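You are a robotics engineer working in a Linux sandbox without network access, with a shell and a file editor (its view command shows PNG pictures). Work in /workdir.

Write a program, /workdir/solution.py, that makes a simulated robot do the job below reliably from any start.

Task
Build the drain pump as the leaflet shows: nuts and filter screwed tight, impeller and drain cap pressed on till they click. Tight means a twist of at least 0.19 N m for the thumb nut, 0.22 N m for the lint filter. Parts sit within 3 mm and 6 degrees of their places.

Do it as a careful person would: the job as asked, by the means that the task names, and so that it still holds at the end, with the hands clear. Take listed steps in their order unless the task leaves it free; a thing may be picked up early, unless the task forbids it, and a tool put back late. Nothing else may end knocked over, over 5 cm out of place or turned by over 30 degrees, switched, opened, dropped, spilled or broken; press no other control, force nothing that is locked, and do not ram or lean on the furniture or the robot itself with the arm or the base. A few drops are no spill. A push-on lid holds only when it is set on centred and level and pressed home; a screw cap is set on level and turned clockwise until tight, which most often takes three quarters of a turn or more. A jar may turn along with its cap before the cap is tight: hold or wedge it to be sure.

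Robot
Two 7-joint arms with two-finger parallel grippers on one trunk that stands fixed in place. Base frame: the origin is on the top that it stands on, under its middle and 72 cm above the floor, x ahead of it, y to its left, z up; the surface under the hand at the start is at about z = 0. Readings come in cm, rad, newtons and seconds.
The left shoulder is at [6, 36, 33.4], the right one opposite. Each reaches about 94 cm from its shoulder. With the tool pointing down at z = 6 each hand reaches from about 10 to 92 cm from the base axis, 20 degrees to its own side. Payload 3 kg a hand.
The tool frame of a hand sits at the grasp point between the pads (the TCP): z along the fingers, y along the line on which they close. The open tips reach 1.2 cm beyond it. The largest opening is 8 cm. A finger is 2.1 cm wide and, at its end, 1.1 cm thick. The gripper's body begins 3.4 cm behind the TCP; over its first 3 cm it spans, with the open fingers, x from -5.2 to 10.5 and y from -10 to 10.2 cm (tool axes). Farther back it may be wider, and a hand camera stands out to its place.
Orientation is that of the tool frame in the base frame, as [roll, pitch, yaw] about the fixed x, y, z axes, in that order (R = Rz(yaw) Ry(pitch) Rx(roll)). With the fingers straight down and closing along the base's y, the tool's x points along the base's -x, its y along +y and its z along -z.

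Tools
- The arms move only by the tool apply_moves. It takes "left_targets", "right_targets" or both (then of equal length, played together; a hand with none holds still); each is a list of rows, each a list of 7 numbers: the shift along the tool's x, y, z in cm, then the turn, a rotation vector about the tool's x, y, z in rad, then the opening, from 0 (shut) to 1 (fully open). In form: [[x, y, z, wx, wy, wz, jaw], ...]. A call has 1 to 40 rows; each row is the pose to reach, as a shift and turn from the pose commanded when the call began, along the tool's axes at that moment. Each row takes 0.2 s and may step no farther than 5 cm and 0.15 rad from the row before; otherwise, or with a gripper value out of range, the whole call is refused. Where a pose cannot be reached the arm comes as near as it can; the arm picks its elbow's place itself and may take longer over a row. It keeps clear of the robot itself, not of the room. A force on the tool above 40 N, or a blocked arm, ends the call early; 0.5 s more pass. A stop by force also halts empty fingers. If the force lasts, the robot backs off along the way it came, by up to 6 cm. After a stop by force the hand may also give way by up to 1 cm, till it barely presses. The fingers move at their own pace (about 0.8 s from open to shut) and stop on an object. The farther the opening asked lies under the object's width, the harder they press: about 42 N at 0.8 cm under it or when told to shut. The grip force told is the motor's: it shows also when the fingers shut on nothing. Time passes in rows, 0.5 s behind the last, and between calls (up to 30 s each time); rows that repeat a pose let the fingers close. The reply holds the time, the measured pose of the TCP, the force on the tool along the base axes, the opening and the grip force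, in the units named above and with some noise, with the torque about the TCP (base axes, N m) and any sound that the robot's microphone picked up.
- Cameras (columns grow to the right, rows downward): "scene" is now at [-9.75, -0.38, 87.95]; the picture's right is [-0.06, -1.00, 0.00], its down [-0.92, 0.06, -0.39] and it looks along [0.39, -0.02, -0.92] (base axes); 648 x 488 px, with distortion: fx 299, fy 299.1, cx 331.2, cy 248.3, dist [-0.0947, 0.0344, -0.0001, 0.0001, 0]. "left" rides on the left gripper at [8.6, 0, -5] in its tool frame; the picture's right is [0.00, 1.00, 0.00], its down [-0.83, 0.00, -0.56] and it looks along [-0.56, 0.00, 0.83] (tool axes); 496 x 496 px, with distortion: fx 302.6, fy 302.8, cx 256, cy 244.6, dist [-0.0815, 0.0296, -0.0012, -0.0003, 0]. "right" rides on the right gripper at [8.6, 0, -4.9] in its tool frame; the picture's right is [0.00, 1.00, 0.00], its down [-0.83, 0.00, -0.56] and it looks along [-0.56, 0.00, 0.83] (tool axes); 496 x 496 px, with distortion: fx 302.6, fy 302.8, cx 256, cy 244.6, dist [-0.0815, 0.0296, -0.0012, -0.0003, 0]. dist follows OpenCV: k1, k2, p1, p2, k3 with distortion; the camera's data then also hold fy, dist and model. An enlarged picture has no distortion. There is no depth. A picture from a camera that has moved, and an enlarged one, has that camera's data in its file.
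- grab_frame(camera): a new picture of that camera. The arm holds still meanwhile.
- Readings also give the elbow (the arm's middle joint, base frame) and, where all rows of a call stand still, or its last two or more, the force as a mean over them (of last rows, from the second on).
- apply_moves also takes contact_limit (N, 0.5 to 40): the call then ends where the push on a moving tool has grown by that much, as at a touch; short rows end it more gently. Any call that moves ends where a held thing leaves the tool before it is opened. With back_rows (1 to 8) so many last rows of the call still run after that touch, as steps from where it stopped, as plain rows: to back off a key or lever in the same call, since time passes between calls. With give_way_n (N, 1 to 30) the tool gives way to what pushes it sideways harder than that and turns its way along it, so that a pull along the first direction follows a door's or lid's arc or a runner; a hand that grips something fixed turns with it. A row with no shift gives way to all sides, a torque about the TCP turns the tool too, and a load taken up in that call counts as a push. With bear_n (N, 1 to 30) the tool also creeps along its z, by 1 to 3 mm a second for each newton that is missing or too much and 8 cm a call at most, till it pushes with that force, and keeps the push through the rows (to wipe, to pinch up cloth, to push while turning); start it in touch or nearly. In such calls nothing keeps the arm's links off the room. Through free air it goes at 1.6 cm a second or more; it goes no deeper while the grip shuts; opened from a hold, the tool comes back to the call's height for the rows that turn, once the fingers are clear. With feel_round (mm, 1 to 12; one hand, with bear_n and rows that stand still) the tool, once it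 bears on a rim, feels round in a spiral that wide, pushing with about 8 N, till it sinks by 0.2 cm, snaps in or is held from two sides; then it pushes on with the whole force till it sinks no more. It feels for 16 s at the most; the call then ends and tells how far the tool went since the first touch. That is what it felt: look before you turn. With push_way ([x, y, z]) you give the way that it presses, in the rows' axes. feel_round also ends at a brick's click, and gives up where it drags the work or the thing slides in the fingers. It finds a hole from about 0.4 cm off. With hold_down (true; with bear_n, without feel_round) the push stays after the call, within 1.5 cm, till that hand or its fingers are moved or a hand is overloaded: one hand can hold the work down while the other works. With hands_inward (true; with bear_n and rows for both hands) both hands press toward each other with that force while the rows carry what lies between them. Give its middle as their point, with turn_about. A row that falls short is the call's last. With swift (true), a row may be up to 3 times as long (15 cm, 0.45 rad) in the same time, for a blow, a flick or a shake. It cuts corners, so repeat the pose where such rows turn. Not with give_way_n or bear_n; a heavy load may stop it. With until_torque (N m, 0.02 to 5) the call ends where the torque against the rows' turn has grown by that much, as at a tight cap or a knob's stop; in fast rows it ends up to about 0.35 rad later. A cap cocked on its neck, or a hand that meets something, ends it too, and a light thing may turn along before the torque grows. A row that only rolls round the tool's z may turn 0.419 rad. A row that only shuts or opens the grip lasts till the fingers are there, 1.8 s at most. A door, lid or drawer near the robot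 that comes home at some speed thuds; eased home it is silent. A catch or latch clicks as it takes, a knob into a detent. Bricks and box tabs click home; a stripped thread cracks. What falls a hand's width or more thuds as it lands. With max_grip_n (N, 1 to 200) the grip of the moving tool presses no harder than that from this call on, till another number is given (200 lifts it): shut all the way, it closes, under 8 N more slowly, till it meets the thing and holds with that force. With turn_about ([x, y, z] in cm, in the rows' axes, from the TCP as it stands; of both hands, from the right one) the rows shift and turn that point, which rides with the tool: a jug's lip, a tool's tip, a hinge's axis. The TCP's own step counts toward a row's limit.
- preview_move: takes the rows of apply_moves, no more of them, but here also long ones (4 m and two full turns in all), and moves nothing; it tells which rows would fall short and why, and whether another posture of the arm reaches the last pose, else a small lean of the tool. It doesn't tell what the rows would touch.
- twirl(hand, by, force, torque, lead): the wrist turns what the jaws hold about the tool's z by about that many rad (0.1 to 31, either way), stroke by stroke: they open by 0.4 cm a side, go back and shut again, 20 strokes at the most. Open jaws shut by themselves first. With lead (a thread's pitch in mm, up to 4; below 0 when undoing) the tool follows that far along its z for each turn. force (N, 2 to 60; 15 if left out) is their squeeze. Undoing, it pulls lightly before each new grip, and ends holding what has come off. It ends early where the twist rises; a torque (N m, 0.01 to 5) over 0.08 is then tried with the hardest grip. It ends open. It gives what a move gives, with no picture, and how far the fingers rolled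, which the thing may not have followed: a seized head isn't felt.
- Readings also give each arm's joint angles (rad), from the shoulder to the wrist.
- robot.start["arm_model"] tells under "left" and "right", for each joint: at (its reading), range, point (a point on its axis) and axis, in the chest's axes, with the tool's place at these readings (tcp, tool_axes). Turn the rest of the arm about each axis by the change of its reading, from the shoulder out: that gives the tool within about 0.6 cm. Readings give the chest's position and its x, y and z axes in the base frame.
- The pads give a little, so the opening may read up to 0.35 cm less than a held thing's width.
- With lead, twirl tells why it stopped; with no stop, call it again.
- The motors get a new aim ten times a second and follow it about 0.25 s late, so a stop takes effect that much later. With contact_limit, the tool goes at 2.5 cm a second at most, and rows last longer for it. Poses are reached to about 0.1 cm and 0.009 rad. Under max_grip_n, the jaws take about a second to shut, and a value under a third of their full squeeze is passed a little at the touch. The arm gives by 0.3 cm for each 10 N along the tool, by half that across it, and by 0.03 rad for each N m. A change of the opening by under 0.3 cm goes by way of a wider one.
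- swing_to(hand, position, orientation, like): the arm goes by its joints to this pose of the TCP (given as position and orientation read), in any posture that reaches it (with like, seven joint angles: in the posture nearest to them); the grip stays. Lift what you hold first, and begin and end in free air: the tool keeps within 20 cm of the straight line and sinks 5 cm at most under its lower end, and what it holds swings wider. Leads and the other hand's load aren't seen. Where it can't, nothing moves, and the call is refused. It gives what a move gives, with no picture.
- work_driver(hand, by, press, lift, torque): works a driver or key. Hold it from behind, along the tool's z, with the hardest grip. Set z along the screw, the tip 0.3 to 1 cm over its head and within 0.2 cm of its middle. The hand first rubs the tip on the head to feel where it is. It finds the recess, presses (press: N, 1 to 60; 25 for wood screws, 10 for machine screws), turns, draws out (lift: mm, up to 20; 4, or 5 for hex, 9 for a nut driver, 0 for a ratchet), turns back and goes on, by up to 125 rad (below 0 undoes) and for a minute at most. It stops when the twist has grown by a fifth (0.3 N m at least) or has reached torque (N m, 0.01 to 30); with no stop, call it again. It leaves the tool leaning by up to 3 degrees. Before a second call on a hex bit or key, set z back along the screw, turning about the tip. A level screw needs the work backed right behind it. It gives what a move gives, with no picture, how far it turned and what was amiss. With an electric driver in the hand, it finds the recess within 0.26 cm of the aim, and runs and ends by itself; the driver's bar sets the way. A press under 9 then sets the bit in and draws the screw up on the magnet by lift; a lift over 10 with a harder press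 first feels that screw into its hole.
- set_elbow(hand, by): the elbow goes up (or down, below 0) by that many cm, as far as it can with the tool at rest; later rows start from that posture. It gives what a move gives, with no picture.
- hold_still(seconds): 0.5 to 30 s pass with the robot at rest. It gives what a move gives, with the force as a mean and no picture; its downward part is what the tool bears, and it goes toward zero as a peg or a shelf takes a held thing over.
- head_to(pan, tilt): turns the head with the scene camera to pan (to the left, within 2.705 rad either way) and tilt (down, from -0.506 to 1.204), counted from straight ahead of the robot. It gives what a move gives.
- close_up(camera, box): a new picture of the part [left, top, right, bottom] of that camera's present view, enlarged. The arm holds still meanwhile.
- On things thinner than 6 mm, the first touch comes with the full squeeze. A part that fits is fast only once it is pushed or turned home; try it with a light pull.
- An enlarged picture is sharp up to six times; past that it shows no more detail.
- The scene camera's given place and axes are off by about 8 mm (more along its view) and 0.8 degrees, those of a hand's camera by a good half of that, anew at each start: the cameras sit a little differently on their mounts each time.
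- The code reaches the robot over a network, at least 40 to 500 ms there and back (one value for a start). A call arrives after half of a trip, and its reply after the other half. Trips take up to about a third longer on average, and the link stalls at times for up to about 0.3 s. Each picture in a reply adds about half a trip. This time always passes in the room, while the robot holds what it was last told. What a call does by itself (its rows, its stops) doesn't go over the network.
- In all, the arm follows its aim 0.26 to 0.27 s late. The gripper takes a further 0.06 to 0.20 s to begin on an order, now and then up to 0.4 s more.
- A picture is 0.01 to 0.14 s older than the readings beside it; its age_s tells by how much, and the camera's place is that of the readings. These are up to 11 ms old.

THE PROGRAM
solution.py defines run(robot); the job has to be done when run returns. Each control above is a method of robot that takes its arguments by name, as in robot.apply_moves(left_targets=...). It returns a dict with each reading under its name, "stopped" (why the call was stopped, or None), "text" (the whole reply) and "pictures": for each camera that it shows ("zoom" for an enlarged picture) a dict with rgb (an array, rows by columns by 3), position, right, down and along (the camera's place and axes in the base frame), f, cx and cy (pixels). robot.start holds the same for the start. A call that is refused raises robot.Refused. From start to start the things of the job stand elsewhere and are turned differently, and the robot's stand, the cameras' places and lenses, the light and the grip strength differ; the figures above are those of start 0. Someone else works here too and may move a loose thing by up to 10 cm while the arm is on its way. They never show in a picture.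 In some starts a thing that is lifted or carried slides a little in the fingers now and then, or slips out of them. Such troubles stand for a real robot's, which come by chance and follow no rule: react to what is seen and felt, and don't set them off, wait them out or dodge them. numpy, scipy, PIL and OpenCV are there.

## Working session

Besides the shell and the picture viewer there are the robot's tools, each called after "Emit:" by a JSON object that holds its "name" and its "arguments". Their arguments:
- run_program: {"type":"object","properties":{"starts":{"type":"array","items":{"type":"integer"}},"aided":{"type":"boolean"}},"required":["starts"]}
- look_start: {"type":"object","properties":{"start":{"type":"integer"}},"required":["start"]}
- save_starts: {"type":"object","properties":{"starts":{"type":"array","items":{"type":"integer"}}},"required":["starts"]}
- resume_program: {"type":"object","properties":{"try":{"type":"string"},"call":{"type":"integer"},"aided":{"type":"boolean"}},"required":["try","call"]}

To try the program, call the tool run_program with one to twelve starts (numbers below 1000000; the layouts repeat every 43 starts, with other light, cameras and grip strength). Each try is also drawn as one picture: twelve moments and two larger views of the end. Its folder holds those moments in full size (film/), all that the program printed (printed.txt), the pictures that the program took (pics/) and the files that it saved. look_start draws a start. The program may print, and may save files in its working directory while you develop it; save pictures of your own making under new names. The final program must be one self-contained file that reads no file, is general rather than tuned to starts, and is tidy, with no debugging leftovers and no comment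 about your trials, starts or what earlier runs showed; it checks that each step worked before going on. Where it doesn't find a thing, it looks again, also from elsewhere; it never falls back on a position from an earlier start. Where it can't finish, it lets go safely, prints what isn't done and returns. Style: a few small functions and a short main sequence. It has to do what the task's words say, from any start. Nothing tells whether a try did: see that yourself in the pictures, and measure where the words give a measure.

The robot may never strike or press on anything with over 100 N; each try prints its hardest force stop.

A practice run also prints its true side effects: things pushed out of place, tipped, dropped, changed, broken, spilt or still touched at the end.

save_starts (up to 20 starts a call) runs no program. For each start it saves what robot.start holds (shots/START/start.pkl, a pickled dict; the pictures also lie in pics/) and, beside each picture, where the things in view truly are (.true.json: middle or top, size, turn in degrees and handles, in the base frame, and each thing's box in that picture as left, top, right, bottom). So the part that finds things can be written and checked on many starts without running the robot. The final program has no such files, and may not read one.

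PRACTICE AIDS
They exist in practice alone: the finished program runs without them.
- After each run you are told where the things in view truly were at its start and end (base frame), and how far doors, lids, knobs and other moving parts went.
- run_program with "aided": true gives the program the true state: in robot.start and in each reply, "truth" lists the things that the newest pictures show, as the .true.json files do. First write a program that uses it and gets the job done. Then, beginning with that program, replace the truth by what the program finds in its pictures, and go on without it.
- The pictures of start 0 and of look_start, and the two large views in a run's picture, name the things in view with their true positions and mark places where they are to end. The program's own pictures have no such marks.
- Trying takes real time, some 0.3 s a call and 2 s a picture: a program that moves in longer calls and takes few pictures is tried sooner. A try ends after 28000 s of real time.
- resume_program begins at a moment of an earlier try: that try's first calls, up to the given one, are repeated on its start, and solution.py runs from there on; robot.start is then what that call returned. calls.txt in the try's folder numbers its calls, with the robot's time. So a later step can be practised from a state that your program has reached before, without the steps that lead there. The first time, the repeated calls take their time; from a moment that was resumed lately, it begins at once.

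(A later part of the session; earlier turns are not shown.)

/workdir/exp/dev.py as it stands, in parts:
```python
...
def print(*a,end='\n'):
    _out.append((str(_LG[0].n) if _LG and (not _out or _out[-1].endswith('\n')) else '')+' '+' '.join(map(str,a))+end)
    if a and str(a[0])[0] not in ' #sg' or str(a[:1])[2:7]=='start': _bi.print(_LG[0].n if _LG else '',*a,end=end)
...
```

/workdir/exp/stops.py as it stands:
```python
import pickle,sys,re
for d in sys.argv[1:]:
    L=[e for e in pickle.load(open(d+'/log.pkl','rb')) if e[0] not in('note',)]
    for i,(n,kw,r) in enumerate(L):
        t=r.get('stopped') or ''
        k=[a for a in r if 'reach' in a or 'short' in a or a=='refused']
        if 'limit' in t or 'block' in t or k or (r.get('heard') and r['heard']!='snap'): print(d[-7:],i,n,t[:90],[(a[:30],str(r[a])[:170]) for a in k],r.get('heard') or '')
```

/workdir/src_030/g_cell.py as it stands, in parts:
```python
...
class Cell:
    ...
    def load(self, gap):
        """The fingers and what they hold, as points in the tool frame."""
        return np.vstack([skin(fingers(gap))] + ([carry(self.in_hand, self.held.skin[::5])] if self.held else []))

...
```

```bash
cd /workdir; cat runs/030_start44/out.txt | cut -c1-150 | head -150; python3 exp/stops.py runs/030_* | cut -c1-260 | head -60
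```

```text
13    survey 0.73
26    calib right 0.64 [30.51 12.01  0.99] -0.21
41    calib left 0.58 [30.63 11.95  0.99] -0.11
41    noted bearing 0.80 [18.41  6.06  0.8 ] 0
41    noted shaft seal 0.72 [18.99 23.94  0.45] 0
41    noted impeller 0.81 [21.78 11.59  1.93] 0
41    noted red seal 0.89 [33.75 33.55  1.99] 0
41    noted housing 0.70 [38.09 -4.15  5.07] 0
41    noted left nut 0.65 [30.04 -0.02  2.19] 0
41    noted right nut 0.68 [19.08 -1.68  1.2 ] 0
41    noted green seal 0.74 [41.17 37.01  2.  ] 0
41    noted filter 0.61 [ 38.81 -17.34   4.61] 0
41    noted drain cap 0.86 [ 26.86 -21.73   1.  ] 0
41    noted rotor 0.78 [27.83 -6.54  4.48] 0
41 # 41 rotor t 67.3
44    far 0.58 [27.91 -6.48  4.48] 0
47    far 0.61 [27.94 -6.46  4.48] 0
50    near 0.61 0.72 [27.92 -6.47  4.49] 0 left final -70
53    gap 0.66 0.74
54 # 54 rotor held t 116.9
58    held 0.74 [-0.13  0.1  -0.03] [-0.75  0.09  0.  ]
59    motor 0.55 [-0.01  0.03  0.  ] -0.13  
61    held 0.72 [-0.05 -0.03 -0.02] [0.11 0.38 0.  ]
62    motor 0.51 [-0.03  0.02 -0.  ] -0.10  
68    down 3.76 [ 0.04 -0.05  5.95] t0.2
69    felt 1.24 [-0.2  -0.03  3.44] t1.9 
69 # 69 rotor in t 156.4
74    motor 0.57 [-0.03  0.03  0.  ] -0.09  sits 0.67 [0.11 0.24 2.6 ] t0.3
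80    motor 0.54 [ 0.01 -0.02 -0.01] -0.03  sits 0.64 [ 0.05 -0.03  2.24] t0.0
80    RESULT rotor True 0.04
80 # 80 bearing t 168.4
88    far 0.92 [18.4   6.08  0.8 ] 0
92    near 0.89 0.91 [18.41  6.1   0.8 ] 0 right final -170
100    gap 2.69 2.8
101 # 101 bearing held t 203.0
105    held 0.90 [-0.  0.  0.] [-0.05  0.15  0.  ]
106    motor 0.61 [-0.1   0.06 -0.  ] -0.12  guide 0.60 [ 0.06 -0.    2.2 ] 
108    held 0.83 [-0.01 -0.    0.01] [-0.04 -0.13 -0.  ]
109    motor 0.61 [-0.11  0.07 -0.  ] -0.13  guide 0.68 [ 0.06 -0.    2.2 ] 
113    down 2.43 [0.02 0.07 8.02] t0.4
113 # 113 bearing in t 219.7
117    motor 0.68 [-0.12  0.05  0.  ] -0.25  sits 0.86 [-0.03  0.02  5.67] t0.2
117    RESULT bearing True 0.07
117 # 117 shaft seal t 222.3
121    far 0.76 [18.92 23.91  0.45] 0
125    near 0.79 0.81 [18.91 23.9   0.45] 0 right cross 180
130    gap 2.05 2.2
136    set up [50.21 35.98  0.49] 0 -0.06
150    far 0.76 [50.31 35.94  0.45] 0
153    near 0.71 0.81 [50.32 35.96  0.45] 0 left final 35
156    gap 2.09 2.2
157 # 157 shaft seal held t 305.4
162    held 0.79 [-0.03 -0.1  -0.05] [0.3  0.04 0.  ]
163    motor 0.59 [ 0.12 -0.04  0.  ] -0.21  guide 0.58 [0.   0.08 2.2 ] 
165    held 0.75 [-0.01  0.01 -0.01] [-0.    0.04 -0.  ]
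166    motor 0.59 [ 0.11 -0.04  0.  ] -0.20  guide 0.64 [-0.01  0.08  2.2 ] 
169    down 1.23 [ 0.1  -0.03  8.43] t0.1
169 # 169 shaft seal in t 321.1
173    motor 0.61 [ 0.12 -0.07 -0.  ] -0.13  sits 0.83 [-0.   -0.01  7.22] t0.2
173    RESULT shaft seal True 0.02
173 # 173 impeller t 323.3
177    far 0.81 [21.8  11.56  1.93] 0
181    near 0.79 0.77 [21.8  11.57  1.93] 0 left cross 15
189    gap 3.64 3.8
194    set up [ 24.11 -12.05   2.04] 0 -0.00
200    far 0.80 [ 24.16 -12.15   1.94] 0
203    near 0.71 0.81 [ 24.16 -12.14   1.94] 0 left final 64
206    gap 2.22 2.2
207 # 207 impeller held t 395.5
211    held 0.73 [-0.03  0.05 -0.11] [ 0.06 -0.76  0.36]
212    motor 0.53 [-0.03  0.03  0.  ] -0.12  guide 0.51 [0.01 0.01 2.2 ] 
214    held? 0.71 0.71
214    held 0.71 [-0.    0.01 -0.08] [-0.18  0.15 -0.86]
215    motor 0.55 [-0.03  0.03 -0.  ] -0.12  guide 0.51 [0.   0.01 2.2 ] 
221    down 0.79 [-0.03 -0.06  8.89] t0.7
221 # 221 impeller in t 414.9
225    motor 0.61 [-0.04  0.04  0.  ] -0.14  sits 0.75 [0.01 0.01 8.3 ] t0.2
235    press 6 12.25 [-0.1, 0.4, 5.8] snap 
240    motor 0.62 [-0.01 -0.02  0.  ] -0.19  sits 0.75 [0.02 0.05 8.2 ] t0.2
240    RESULT impeller True 0.10
240 # 240 red seal t 436.9
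255    far 0.87 [33.53 33.49  1.99] 0
259    near 0.90 0.90 [33.52 33.5   1.99] 0 right final -170
262    gap 5.59 5.8
263 # 263 red seal held t 494.0
268    held 0.93 [0.01 0.01 0.02] [-0.07  0.09  0.  ]
269    motor 0.57 [-0.05  0.07  0.  ] -0.18  
271    held 0.90 [0.   0.03 0.  ] [-0.05  0.06  0.  ]
272    motor 0.50 [-0.07  0.07 -0.  ] -0.16  
279    down 2.83 [-0.12  0.06  9.03] t0.1
279 # 279 red seal in t 515.2
283    motor 0.60 [-0.07  0.06  0.  ] -0.22  sits 0.78 [-0.03  0.01  6.2 ] t0.3
283    RESULT red seal True -0.00
283 # 283 housing t 517.6
287    far 0.63 [38.02 -4.    5.07] 0
289    near 0.59 0.59 [38.01 -3.99  5.06] 0 right final -90
292    gap 5.74 5.8
293 # 293 housing held t 539.9
297    held? 0.56 0.56
297    held 0.56 [-0.06 -0.01  0.01] [ 0.26 -0.05  0.03]
298    motor 0.62 [0.01 0.   0.  ] -0.23  
300    held 0.59 [0.02 0.01 0.02] [-0.03  0.08 -0.05]
301    motor 0.62 [ 0.01 -0.    0.  ] -0.22  
308    down -0.01 [0.05 0.03 6.59] t0.0
308 # 308 housing in t 564.6
312    motor 0.66 [ 0.   -0.03 -0.  ] -0.14  sits 0.60 [0.06 0.04 6.58] t0.2
312    RESULT housing True -0.02
312 # 312 left nut t 566.9
315    far 0.72 [30.01  0.14  2.19] 0
319    near 0.72 0.71 [30.01  0.12  2.19] 0 right final -90
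322    gap 2.35 2.45
323 # 323 left nut held t 586.0
327    held 0.84 [ 0.01  0.02 -0.02] [0.23 0.23 0.  ]
328    motor 0.44 [ 0.04  0.02 -0.  ] -0.20  
330    held 0.81 [-0.03  0.01 -0.02] [-0.01 -0.16 -0.  ]
331    motor 0.44 [ 0.03  0.04 -0.  ] -0.21  
336    down 0.56 [-0.02  4.62 14.66] t0.1
336 # 336 left nut in t 600.8
337    twirl 18.02 12.008 5 3.74 None 
338    twirl 17.69 12.008 5 3.74 None 
339    twirl 17.46 12.008 5 3.8 None 
340    twirl 17.46 3.019 3 3.76 None the twist at the wrist rose to the torque asked for
344    motor 0.48 [ 0.04  0.09 -0.  ] -0.17  sits 0.74 [-0.05  4.52 14.14] t0.1
344    RESULT left nut True 0.04
344 # 344 right nut t 771.9
347    far 0.69 [19.09 -1.59  1.2 ] 0
351    near 0.74 0.70 [19.09 -1.58  1.2 ] 0 right final -110
354    gap 2.35 2.45
355 # 355 right nut held t 792.1
359    held 0.73 [ 0.02 -0.   -0.02] [0.47 0.66 0.  ]
360    motor 0.55 [ 0.02 -0.02 -0.  ] -0.15  
362    held 0.73 [-0.05  0.03  0.  ] [-0.06 -0.11  0.  ]
363    motor 0.49 [ 0.02  0.   -0.  ] -0.19  
370    down 0.62 [-0.05 -4.66 14.72] t0.4
370 # 370 right nut in t 808.4
371    twirl 18.05 12.008 6 3.77 None 
372    twirl 17.84 12.008 6 3.78 None 
373    twirl 17.53 12.008 5 3.78 None 
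374    twirl 17.53 6.51 5 3.78 None the twist at the wrist rose to the torque asked for
378    motor 0.62 [ 0.02 -0.14 -0.  ] -0.88  sits 0.67 [-0.01 -4.6  14.11] t0.3
378    RESULT right nut True 0.01
388    twirl 17.62 12.008 8 3.83 None 
389    twirl 17.59 0.785 2 3.87 None the twist at the wrist rose to the torque asked for
391 # 391 green seal t 1102.0
401    far 0.86 [41.   36.94  2.  ] 0
405    near 0.90 0.91 [41.   36.93  1.99] 0 left final -180
408    gap 5.67 5.8
409 # 409 green seal held t 1133.1
413    held 0.91 [-0.06  0.07 -0.04] [ 1.63 -0.21  0.  ]
414    motor 0.49 [-0.05 -0.   -0.  ] -0.81  guide 0.50 [ 0.02 -0.01  6.6 ] 
start43 155 swing_to  [('refused', 'it found no way there; nothing moved')] 
start43 156 apply_moves  [('left hand out of reach, approa', 'row 13 (row 13: the arm would meet the other arm; short by 0.2 cm and 0.087 rad)')] 
start43 157 apply_moves  [('left hand out of reach, approa', 'row 1 (row 1: the arm would meet the other arm; short by 1.7 cm and 0.105 rad)')] 
start43 158 apply_moves  [('left hand out of reach, approa', 'row 1 (row 1: the arm would meet the other arm; short by 1.1 cm and 0.0 rad)')] 
start43 159 swing_to  [('refused', 'it found no way there; nothing moved')] 
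start43 160 apply_moves  [('left hand out of reach, approa', 'row 1 (row 1: the arm would meet the other arm; short by 0.2 cm and 0.122 rad)')] 
start43 161 apply_moves  [('left hand out of reach, approa', 'row 1 (row 1: the arm would meet the other arm; short by 0.5 cm and 0.122 rad)')] 
start43 162 apply_moves  [('left hand out of reach, approa', 'row 1 (row 1: the arm would meet the other arm; short by 1.2 cm and 0.0 rad)')] 
start43 164 swing_to stopped (left hand): the held thing left the tool; the commanded pose is now the measured  [] thud
start43 570 swing_to  [('refused', 'it found no way there; nothing moved')] 
start43 575 swing_to  [('refused', 'it found no way there; nothing moved')] 
start43 576 apply_moves  [('left hand out of reach, approa', 'row 4 (row 4: the arm would meet the other arm; short by 2.6 cm and 0.07 rad)')] 
start43 577 apply_moves  [('left hand out of reach, approa', 'row 1 (row 1: the arm would meet the other arm; short by 2.6 cm and 0.07 rad)')] 
start43 579 apply_moves  [('left hand out of reach, approa', 'row 1 (row 1: the arm would meet the other arm; short by 1.1 cm and 0.0 rad)')] 
start43 586 swing_to  [('refused', 'it found no way there; nothing moved')] 
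start43 591 swing_to  [('refused', 'it found no way there; nothing moved')] 
start43 592 apply_moves  [('left hand out of reach, approa', 'row 3 (row 3: the arm would meet the other arm; short by 2.9 cm and 0.052 rad)')] 
start43 594 apply_moves  [('left hand out of reach, approa', 'row 7 (row 7: the arm would meet the other arm; short by 0.9 cm and 0.0 rad)')] 
start43 596 apply_moves  [('left hand out of reach, approa', 'row 1 (row 1: the arm would meet the other arm; short by 1.1 cm and 0.0 rad)')] 
start44 189 apply_moves stopped in row 1 (left hand): the force on the tool passed its limit at 40 N (the readings [] 
start44 252 swing_to  [('refused', 'it found no way there; nothing moved')] 
start44 512 apply_moves  [] pop
start46 404 apply_moves  [('right hand out of reach, appro', 'row 5 (row 5: joint 4 at its end (1 is at the shoulder); short by 1.6 cm and 0.0 rad)')] 
start46 406 apply_moves  [('right hand out of reach, appro', 'row 1 (row 1: joint 4 at its end (1 is at the shoulder); short by 0.8 cm and 0.0 rad)')] 
start46 418 apply_moves  [('right hand out of reach, appro', 'row 3 (row 3: joint 4 at its end (1 is at the shoulder); short by 2.0 cm and 0.0 rad)')] 
start46 433 apply_moves  [('right hand out of reach, appro', 'row 5 (row 5: joint 4 at its end (1 is at the shoulder); short by 1.2 cm and 0.0 rad)')] 
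start46 435 apply_moves  [('right hand out of reach, appro', 'row 1 (row 1: joint 4 at its end (1 is at the shoulder); short by 0.6 cm and 0.0 rad)')] 
start46 447 apply_moves  [('right hand out of reach, appro', 'row 3 (row 3: joint 4 at its end (1 is at the shoulder); short by 2.2 cm and 0.0 rad)')] 
start46 464 apply_moves  [('right hand out of reach, appro', 'row 3 (row 3: joint 4 at its end (1 is at the shoulder); short by 2.0 cm and 0.0 rad)')] 
start46 492 swing_to  [('refused', 'it found no way there; nothing moved')] 
start46 493 apply_moves  [('left hand out of reach, approa', 'row 2 (row 2: the arm would meet the other arm; short by 1.7 cm and 0.105 rad)')] 
start46 494 swing_to  [('refused', 'it found no way there; nothing moved')] 
start46 495 apply_moves  [('left hand out of reach, approa', 'row 1 (row 1: the arm would meet the other arm; short by 0.5 cm and 0.105 rad)')] 
start46 496 apply_moves  [('left hand out of reach, approa', 'row 1 (row 1: the arm would meet the other arm; short by 0.7 cm and 0.105 rad)')] 
start46 502 apply_moves  [('left hand out of reach, approa', 'row 2 (row 2: the arm would meet the other arm; short by 1.4 cm and 0.0 rad)')] 
start46 506 apply_moves  [('left hand out of reach, approa', 'row 3 (row 3: the arm would meet the other arm; short by 1.1 cm and 0.0 rad)')] 
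start46 508 apply_moves  [('left hand out of reach, approa', 'row 1 (row 1: the arm would meet the other arm; short by 1.3 cm and 0.0 rad)')] 
start46 510 apply_moves  [('left hand out of reach, approa', 'row 1 (row 1: the arm would meet the other arm; short by 1.3 cm and 0.0 rad)')] 
start47 495 swing_to  [('refused', 'it found no way there; nothing moved')] 
start47 496 apply_moves  [('left hand out of reach, approa', 'row 4 (row 4: the arm would meet the other arm; short by 0.9 cm and 0.105 rad)')] 
start47 497 apply_moves  [('left hand out of reach, approa', 'row 1 (row 1: the arm would meet the other arm; short by 0.9 cm and 0.105 rad)')] 
start47 505 apply_moves  [('left hand out of reach, approa', 'row 1 (row 1: the arm is stretched; short by 1.3 cm and 0.0 rad)')] 
start47 507 apply_moves  [('left hand out of reach, approa', 'row 1 (row 1: the arm is stretched; short by 1.0 cm and 0.0 rad)')] 
start47 509 apply_moves  [('left hand out of reach, approa', 'row 1 (row 1: the arm is stretched; short by 0.8 cm and 0.0 rad)')] 
start47 511 apply_moves  [('left hand out of reach, approa', 'row 1 (row 1: the arm is stretched; short by 0.8 cm and 0.0 rad)')] 
start47 513 apply_moves  [('left hand out of reach, approa', 'row 1 (row 1: the arm is stretched; short by 0.8 cm and 0.0 rad)')] 
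start47 515 apply_moves  [('left hand out of reach, approa', 'row 1 (row 1: the arm is stretched; short by 0.7 cm and 0.0 rad)')] 
start47 517 apply_moves  [('left hand out of reach, approa', 'row 2 (row 2: the arm is stretched; short by 1.4 cm and 0.0 rad)')] 
start47 519 apply_moves  [('left hand out of reach, approa', 'row 1 (row 1: the arm is stretched; short by 1.0 cm and 0.0 rad)')] 
start47 521 apply_moves  [('left hand out of reach, approa', 'row 1 (row 1: the arm is stretched; short by 1.0 cm and 0.0 rad)')] 
start47 523 apply_moves  [('left hand out of reach, approa', 'row 1 (row 1: the arm is stretched; short by 0.9 cm and 0.0 rad)')] 
start47 525 apply_moves  [('left hand out of reach, approa', 'row 1 (row 1: the arm is stretched; short by 1.0 cm and 0.0 rad)')] 
start52 136 apply_moves stopped in row 3 (right hand): the force on the tool passed its limit at 40 N (the reading [] 
start52 340 swing_to  [('refused', 'it found no way there; nothing moved')] 
start52 341 apply_moves  [('left hand out of reach, approa', 'row 2 (row 2: joint 7 at its end (1 is at the shoulder); short by 0.1 cm and 0.122 rad)')] 
start52 342 apply_moves  [('left hand out of reach, approa', 'row 1 (row 1: joint 7 at its end (1 is at the shoulder); short by 0.1 cm and 0.105 rad)')] 
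start52 343 apply_moves  [('left hand out of reach, approa', 'row 1 (row 1: joint 7 at its end (1 is at the shoulder); short by 1.0 cm and 0.0 rad)')] 
start52 344 apply_moves  [('left hand out of reach, approa', 'row 1 (row 1: joint 7 at its end (1 is at the shoulder); short by 1.3 cm and 0.0 rad)')] 
start52 345 apply_moves  [('left hand out of reach, approa', 'row 1 (row 1: joint 7 at its end (1 is at the shoulder); short by 1.3 cm and 0.0 rad)')] 
start52 346 apply_moves  [('left hand out of reach, approa', 'row 1 (row 1: joint 7 at its end (1 is at the shoulder); short by 1.2 cm and 0.0 rad)')] 
```

```bash
cd /workdir; for s in 43 46 47 52 53 57 62; do echo == $s; grep -E "Trying|FAILED|Not done|RESULT|Cannot|calls" runs/030_start$s/out.txt | cut -c1-110 | sed 's/RESULT/R/' | awk '{printf "%s | ", $0} END {print ""}' | sed 's/  */ /g' | cut -c1-1300; done; sed -n '/ drain cap t /,$p' runs/030_start62/out.txt | cut -c1-140 | head -50
```

```text
== 43
78 R rotor True 0.04 | 110 R bearing True 0.06 | 118 Trying again: the right arm finds no way there | 130 Trying again: the right arm finds no way there | 157 Trying again: the left arm falls short | 161 Trying again: the left arm falls short | 164 Trying again: the shaft seal slipped out of the fingers | 215 Trying again: the right arm finds no way there | 277 R shaft seal True 0.03 | 289 Trying again: the fingers did not close on the impeller | 315 Trying again: the fingers did not close on the impeller | 333 Trying again: the fingers did not close on the impeller | 359 Trying again: the fingers did not close on the impeller | 378 Trying again: the fingers did not close on the impeller | 400 Trying again: the fingers did not close on the impeller | 418 Trying again: the impeller is not where it was just seen | 500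 R impeller True 0.08 | 527 R red seal True 0.01 | 559 R housing True 0.01 | 577 Trying again: the left arm falls short | 594 Trying again: the left arm falls short | 651 R left nut True -0.00 | 689 R right nut True 0.03 | 700 calls 700 clock 1700.3 real 2184 cpu 407 | 
== 46
82 R rotor True 0.03 | 90 Trying again: the left arm finds no way there | 127 R bearing True 0.05 | 155 R shaft seal True 0.03 | 197 R impeller True 0.09 | 237 R red seal True 0.39 | 265 R housing True -0.00 | 304 R left nut True 0.00 | 346 R right nut True 0.04 | 391 R green seal True -0.05 | 404 Trying again: the right arm falls short | 418 Trying again: the right arm falls short | 433 Trying again: the right arm falls short | 447 Trying again: the right arm falls short | 449 Trying again: the right arm finds no way there | 464 Trying again: the right arm falls short | 466 Trying again: the right arm finds no way there | 496 Trying again: the left arm falls short | 496 FAILED the filter cannot be fitted | 496 Trying again: the left arm finds no way there | 498 Trying again: the left arm finds no way there | 500 Trying again: the left arm finds no way there | 502 Trying again: the left arm finds no way there | 504 Trying again: the left arm finds no way there | 506 Trying again: the left arm finds no way there | 508 Trying again: the left arm finds no way there | 510 Trying again: the left arm finds no way there | 510 FAILED the drain cap cannot be fitted | 510 calls 510 clock 1562.0 real 2133 cpu 391 | 
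== 47
85 R rotor True 0.06 | 166 R bearing True 0.08 | 174 Trying again: the left arm finds no way there | 212 R shaft seal True 0.02 | 234 Trying again: the fingers did not close on the impeller | 247 Trying again: the impeller is not where it was just seen | 309 R impeller True 0.11 | 336 R red seal True 0.03 | 373 R housing True 0.02 | 413 R left nut True 0.00 | 448 R right nut True 0.04 | 489 R green seal True 0.01 | 497 Trying again: the left arm falls short | 499 Trying again: the left arm finds no way there | 501 Trying again: the left arm finds no way there | 503 Trying again: the left arm finds no way there | 505 Trying again: the left arm finds no way there | 507 Trying again: the left arm finds no way there | 509 Trying again: the left arm finds no way there | 511 Trying again: the left arm finds no way there | 511 FAILED the filter cannot be fitted | 511 Trying again: the left arm finds no way there | 513 Trying again: the left arm finds no way there | 515 Trying again: the left arm finds no way there | 517 Trying again: the left arm finds no way there | 519 Trying again: the left arm finds no way there | 521 Trying again: the left arm finds no way there | 523 Trying again: the left arm finds no way there | 525 Trying again: the left arm finds no way there | 525 FAILED the 
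== 52
76 R rotor True 0.02 | 107 R bearing True 0.04 | 140 R shaft seal True 0.03 | 200 R impeller True 0.11 | 232 R red seal True -0.02 | 263 R housing True -0.01 | 308 R left nut True 0.05 | 342 Trying again: the left arm falls short | 343 Trying again: the left arm finds no way there | 344 Trying again: the left arm finds no way there | 345 Trying again: the left arm finds no way there | 346 Trying again: the left arm finds no way there | 347 Trying again: the left arm finds no way there | 348 Trying again: the left arm finds no way there | 349 Trying again: the left arm finds no way there | 349 FAILED the right nut cannot be fitted | 349 Not done: the left arm finds no way there | 355 calls 355 clock 826.9 real 1174 cpu 184 | 
== 53
76 R rotor True 0.03 | 107 R bearing True 0.07 | 141 R shaft seal True -0.02 | 203 R impeller True 0.12 | 234 R red seal True 0.03 | 290 R housing True 0.04 | 344 R left nut True 0.04 | 403 Trying again: there is no room for the fingers at the right nut | 416 Trying again: there is no room for the fingers at the right nut | 425 Trying again: there is no room for the fingers at the right nut | 437 Trying again: there is no room for the fingers at the right nut | 449 Trying again: there is no room for the fingers at the right nut | 594 calls 594 clock 1732.2 real 2162 cpu 498 | 
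== 57
77 R rotor True 0.02 | 108 R bearing True 0.07 | 269 FAILED the shaft seal is nowhere to be seen | 317 R impeller True 0.16 | 349 R red seal True 0.71 | 349 Trying again: the red seal sits too high | 362 Trying again: there is no room for the fingers at the red seal | 369 Trying again: there is no room for the fingers at the red seal | 376 Trying again: there is no room for the fingers at the red seal | 383 Trying again: there is no room for the fingers at the red seal | 390 Trying again: there is no room for the fingers at the red seal | 397 Trying again: there is no room for the fingers at the red seal | 404 Trying again: there is no room for the fingers at the red seal | 404 FAILED the red seal cannot be fitted | 434 R housing True -0.01 | 474 R left nut True 0.04 | 508 R right nut True 0.08 | 550 R green seal True 0.06 | 587 calls 587 clock 1701.9 real 2040 cpu 296 | 
== 62
70 R rotor True 0.06 | 121 R bearing True 0.00 | 155 R shaft seal True 0.02 | 197 R impeller True 0.09 | 229 R red seal True -0.02 | 263 R housing True -0.03 | 298 R left nut True 0.03 | 387 R right nut True -0.02 | 426 R green seal True -0.02 | 493 R filter True 0.00 | 521 Trying again: the right arm falls short | 540 Trying again: the drain cap slipped out of the fingers | 561 Trying again: stopped in row 2 (left hand): the force on the tool changed by as much as was asked; the com | 582 Trying again: stopped in row 2 (right hand): the force on the tool passed its limit at 40 N (the readings | 597 Trying again: stopped in row 2 (right hand): the force on the tool changed by as much as was asked; the co | 617 Trying again: the drain cap slipped out of the fingers | 638 calls 638 clock 1704.9 real 2125 cpu 279 | 
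493 # 493 drain cap t 1357.4
496    far 0.20 [20.57 -0.14  0.9 ] 93
499    far 0.22 [20.57 -1.56  0.87] 92
505    candidate 0.57 [13.4   5.53  1.  ] 0
510    far 0.72 [13.42  5.46  1.16] 180
521 Trying again: the right arm falls short
526    refind 0.68 [29.99 12.29  1.03] -2.86
529    far 0.78 [13.6   5.46  1.07] 180
533    near 0.69 0.64 [13.6   5.4   1.02] 179 right cross 2
537    gap 1.73 1.8
540 Trying again: the drain cap slipped out of the fingers
545    refind 0.67 [30.   12.3   1.03] -2.94
550    candidate 0.43 [14.45  3.93  1.  ] 0
555    far 0.85 [14.39  4.02  1.04] 90
559    near 0.72 0.63 [14.38  3.99  0.95] 89 left cross -23
561 Trying again: stopped in row 2 (left hand): the force on the tool changed by as much as was asked; the commanded pose now lies on the ro
567    refind 0.67 [29.88 12.32  1.03] -2.73
576    far 0.86 [14.56  3.97  1.02] 89
580    near 0.80 0.69 [14.54  3.97  0.98] 89 right cross -23
582 Trying again: stopped in row 2 (right hand): the force on the tool passed its limit at 40 N (the readings are from after the stop); the 
588    refind 0.69 [30.   12.3   1.03] -2.91
591    far 0.87 [14.55  3.96  1.06] 89
595    near 0.77 0.68 [14.52  3.96  0.97] 89 right cross -23
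597 Trying again: stopped in row 2 (right hand): the force on the tool changed by as much as was asked; the commanded pose now lies on the r
603    refind 0.67 [30.   12.3   1.03] -2.92
606    far 0.79 [14.53  3.98  1.05] 90
610    near 0.77 0.75 [14.51  3.97  1.06] 91 right cross 157
614    gap 1.71 1.8
617 Trying again: the drain cap slipped out of the fingers
622    refind 0.66 [30.02 12.29  1.03] -2.93
627    candidate 0.82 [18.84 13.29  1.  ] 0
632    far 0.63 [19.47 13.2   2.02] 0
636    far 0.45 [19.16 13.59  2.02] 0
636    candidate 0.69 [18.91 13.32  1.24] 10
638 ions)
           ~~~~~~~~~^^^^^^^^^^^^^^^^^^^^^^^^^^^^^^^^^^^^^^^^^^
  File "solution.py", line 334, in play
    return self.read(self.robot.apply_moves(**{self.side + "_targets": [[*row, self.opening / 8] for row in rows]}, **options))
                     ~~~~~~~~~~~~~~~~~~~~~~^^^^^^^^^^^^^^^^^^^^^^^^^^^^^^^^^^^^^^^^^^^^^^^^^^^^^^^^^^^^^^^^^^^^^^^^^^^^^^^^^^^
  File "solution.py", line 1512, in call
    if s.clock>LIMIT: raise TimeoutError
                      ^^^^^^^^^^^^^^^^^^
TimeoutError

638 calls 638 clock 1704.9 real 2125 cpu 279
```

```bash
cd /workdir; cat exp/fake.py exp/fk2.py exp/meet.py | cut -c1-220; python3 - <<'E'
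import pickle,numpy as np
s=pickle.load(open('shots/0/start.pkl','rb'))
for k in ('left','right'):
    m=s['arm_model'][k]; print(k,{a:np.round(b,2).tolist() for a,b in m.items()})
E
```

```text
"""kinematic fake robot for offline checks: python3 exp/fake.py LAYOUT"""
import sys,pickle,json,glob,numpy as np
from scipy.spatial.transform import Rotation
G={}; exec(compile(open('solution.py').read(),'solution.py','exec'),G)
class Fake:
    class Refused(Exception): pass
    def __init__(s,n):
        s.start=pickle.load(open(f'shots/{n}/start.pkl','rb')); s.state={k:v for k,v in s.start.items() if k not in('pictures','arm_model')}
        d=json.load(open(f'shots/{n}/pics/000_scene.true.json')); s.truth=d if isinstance(d,list) else d['things']
        s.arms={k:G['Arm'](s,k) for k in('left','right')}
    def put(s,k,T,q,dt):
        a=s.arms[k]; a.tool,a.joints=T,q; s.state['clock']+=dt
        s.state.update({k+'_position':T[:3,3].tolist(),k+'_orientation':Rotation.from_matrix(T[:3,:3]).as_euler('xyz').tolist(),k+'_joint angles':list(q)}); return dict(s.state,stopped=None)
    def swing_to(s,hand,position,orientation,like):
        T=G['pose'](position,Rotation.from_euler('xyz',orientation).as_rotvec()); return s.put(hand,T,np.array(like),1+np.abs(np.array(like)-s.arms[hand].joints).max()*1.4)
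    def apply_moves(s,**kw):
        k='left' if 'left_targets' in kw else 'right'; rows=kw[k+'_targets']; r=rows[-1]; a=s.arms[k]; s.state[k+"_finger_gap"]=max(8*r[6],1); T=a.tool@G['pose'](r[:3],r[3:6])
        return s.put(k,T,s.ik(a,T),.7+.2*len(rows))
    def ik(s,a,T):
        q,ok=a.solve(T[None],a.joints)
        if not ok[0] and (G['norm'](a.chain(q)[0][0,:3,3]-T[:3,3])>.3 or (q[0]<a.limits[:,0]).any() or (q[0]>a.limits[:,1]).any()): print('!! row unreachable',a.side,T[:3,3],q)
        return q[0]
    def twirl(s,**kw): return dict(s.state,stopped='twist')
    def hold_still(s,**kw): return dict(s.state,stopped=None)
    def head_to(s,**kw): return dict(s.state)
    def grab_frame(s,camera): return dict(pictures={camera:s.start['pictures'][camera]},truth=s.truth)
    def close_up(s,camera,box): return dict(pictures={'zoom':s.start['pictures'][camera]},truth=s.truth)
if __name__=='__main__':
    for n in sys.argv[1:]: print('layout',n); G['run'](Fake(n))
"""planning sweep with a kinematic fake: python3 exp/fk2.py LAYOUT..."""
import sys; args=sys.argv[1:]; exec(open('/workdir/exp/fake.py').read().split("if __name__")[0])
import os; os.makedirs('/tmp/fk',exist_ok=True)
g=type('g',(),{})(); g.__dict__=G; pose,shift,spin,tip=g.pose,g.shift,g.spin,g.tip
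NAMES={'magnet rotor':'rotor','brass bearing':'bearing','shaft seal':'shaft seal','impeller':'impeller','red housing seal':'red seal','pump housing':'housing','thumb nut':'nut','green filter seal':'green seal','lint filt
C=[]
def survey(cell):
    C[:]=[cell]
    for t in cell.robot._r.truth:
        c=np.array(t['centre'])
        if 'leaflet' in t['name']: cell.leaflet=shift(c[0]+1,c[1],0)@spin(t['yaw']+90)
        if 'red' in t['name']: cell.motor=cell.board=shift(c[0]-3,c[1]-21.5,1)
        for p in cell.parts:
            if p.lost and p.name.endswith(NAMES.get(t['name'],'?')):
                p.place=pose(c)@spin(t['yaw']+90)@tip(t['tilt'])@pose(-p.middle); p.lost=False
                if t['tilt']: p.place=shift(z=t['foot_top_z'][0]-g.carry(p.place,p.skin)[:,2].min())@p.place
                break
    for p in cell.parts:
        if not p.lost and 1<p.tilt<60:
            c=p.centre(); r=c-cell.motor[:3,3]; az=180 if r[0]<-10.5 else 0 if r[0]>14.8 and abs(r[1])<31 else 90*np.sign(r[1])
            p.place=pose(c)@spin(az)@tip(p.tilt)@pose(-p.middle)
        if not p.lost and p.tilt>1: p.place=shift(z=-g.carry(p.place,p.skin)[:,2].min())@p.place
    return [cell.scene.look((33,0,0),9)]
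def settle_part(cell,part,*a):
    if getattr(part,'relaid',0):
        part.relaid=0; c=part.centre(); floor=float(cell.on_board(c[None])[0]>0)
        part.place=g.resting(part,c,floor,0 if part.tilt<45 else part.lies[0])[0]
    return part.place,1
_su=g.set_up
def set_up(cell,part,**k): _su(cell,part,**k); part.relaid=1
def search(cell,part): raise g.Missing('search '+part.name)
G.update(survey=survey,calibrate=lambda v,m:(m,1),note_parts=lambda *a:None,make_out=settle_part,polish=lambda c,p,v,P:(P,1),refine=lambda v,s,p,*a,**k:(p,1),set_up=set_up,search=search,
  match=lambda v,s,ps,*a:list(ps),find_motor=lambda v,gs,*a,**k:(gs[len(gs)//2],1))
_take=g.take
def take(cell,part,grip): cell.robot._r.width=grip.width-.1; _take(cell,part,grip)
G['take']=take
_am=Fake.apply_moves
def am(s,**kw):
    r=_am(s,**kw); k='left' if 'left_targets' in kw else 'right'
    if kw[k+'_targets'][-1][6]==0: s.state[k+'_finger_gap']=r[k+'_finger_gap']=getattr(s,'width',0)
    if 'bear_n' in kw: r['heard']='snap'
    r[k+'_moment']=[0,0,1]
    if 'until_torque' in kw and np.random.rand()<.4: r['stopped']='torque'
    return r
Fake.apply_moves=am; Fake.twirl=lambda s,**k:dict(s.state,stopped='rose to the torque')
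Fake.hold_still=lambda s,**k:dict(s.state,stopped=None,left_moment=[0,0,1],right_moment=[0,0,1])
for n in args:
    os.chdir('/workdir'); f=Fake(n); os.chdir('/tmp/fk'); G['_out'].clear(); G['_LG'].clear(); print('layout',n,flush=True); G['run'](f); os.rename('out.txt',f'out{n}.txt')
    print('  relays',[l.split('set up')[1].strip() for l in G['_out'] if 'set up' in l],flush=True)
import pickle,sys,glob,numpy as np
G={}; exec(open('/workdir/solution.py').read(),G); globals().update({k:G[k] for k in('Arm','carry','HAND','norm','inv')})
np.set_printoptions(precision=1,suppress=True,linewidth=200)
for d in sys.argv[1:]:
    L=[e for e in pickle.load(open(d+'/log.pkl','rb')) if e[0]!='note']
    class R: start=L[0][2]
    A={s:Arm(R,s) for s in('left','right')}; last=None
    for i,(n,kw,r) in enumerate(L):
        k=[a for a in r if 'reach' in a]
        if k and 'other arm' in r[k[0]]:
            s=k[0].split()[0]; a=A[s]; o=A['right' if s=='left' else 'left']; a.read(r); o.read(r)
            if last is not None and norm(a.tool[:3,3]-last)<.5: continue
            last=a.tool[:3,3].copy()
            P=a.chain(a.joints[None])[1][0]; Q=o.chain(o.joints[None])[1][0]
            other={'base':np.linspace(Q[0]*(1,1,0),Q[0],20),'upper':np.linspace(Q[0],Q[2],20),'elb':np.linspace(Q[2],Q[3],5),'fore':np.linspace(Q[3],Q[4],20)}
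            mine={'elb':np.linspace(P[2],P[3],5),'fore':np.linspace(P[3],P[4],20),'w5':P[4][None],'w7':np.linspace(P[6],carry(a.tool,np.array([[0,0,-10.]]))[0],6),'hand':carry(a.tool,HAND*[1,-a.outward,1])}
            print(d[-7:],i,a.tool[:3,3],'w5',P[4],'w7',P[6],'|',' '.join('%s:%s'%(m,'/'.join('%.0f'%norm(p[:,None]-q).min() for q in other.values())) for m,p in mine.items()))
print(Q)Traceback (most recent call last):
  File "<stdin>", line 4, in <module>
    return _wrapfunc(a, 'round', decimals=decimals, out=out)
    return _wrapit(obj, method, *args, **kwds)
    result = getattr(arr, method)(*args, **kwds)
numpy._core._exceptions._UFuncOutputCastingError: Cannot cast ufunc 'multiply' output from dtype('float64') to dtype('bool') with casting rule 'same_kind'
```

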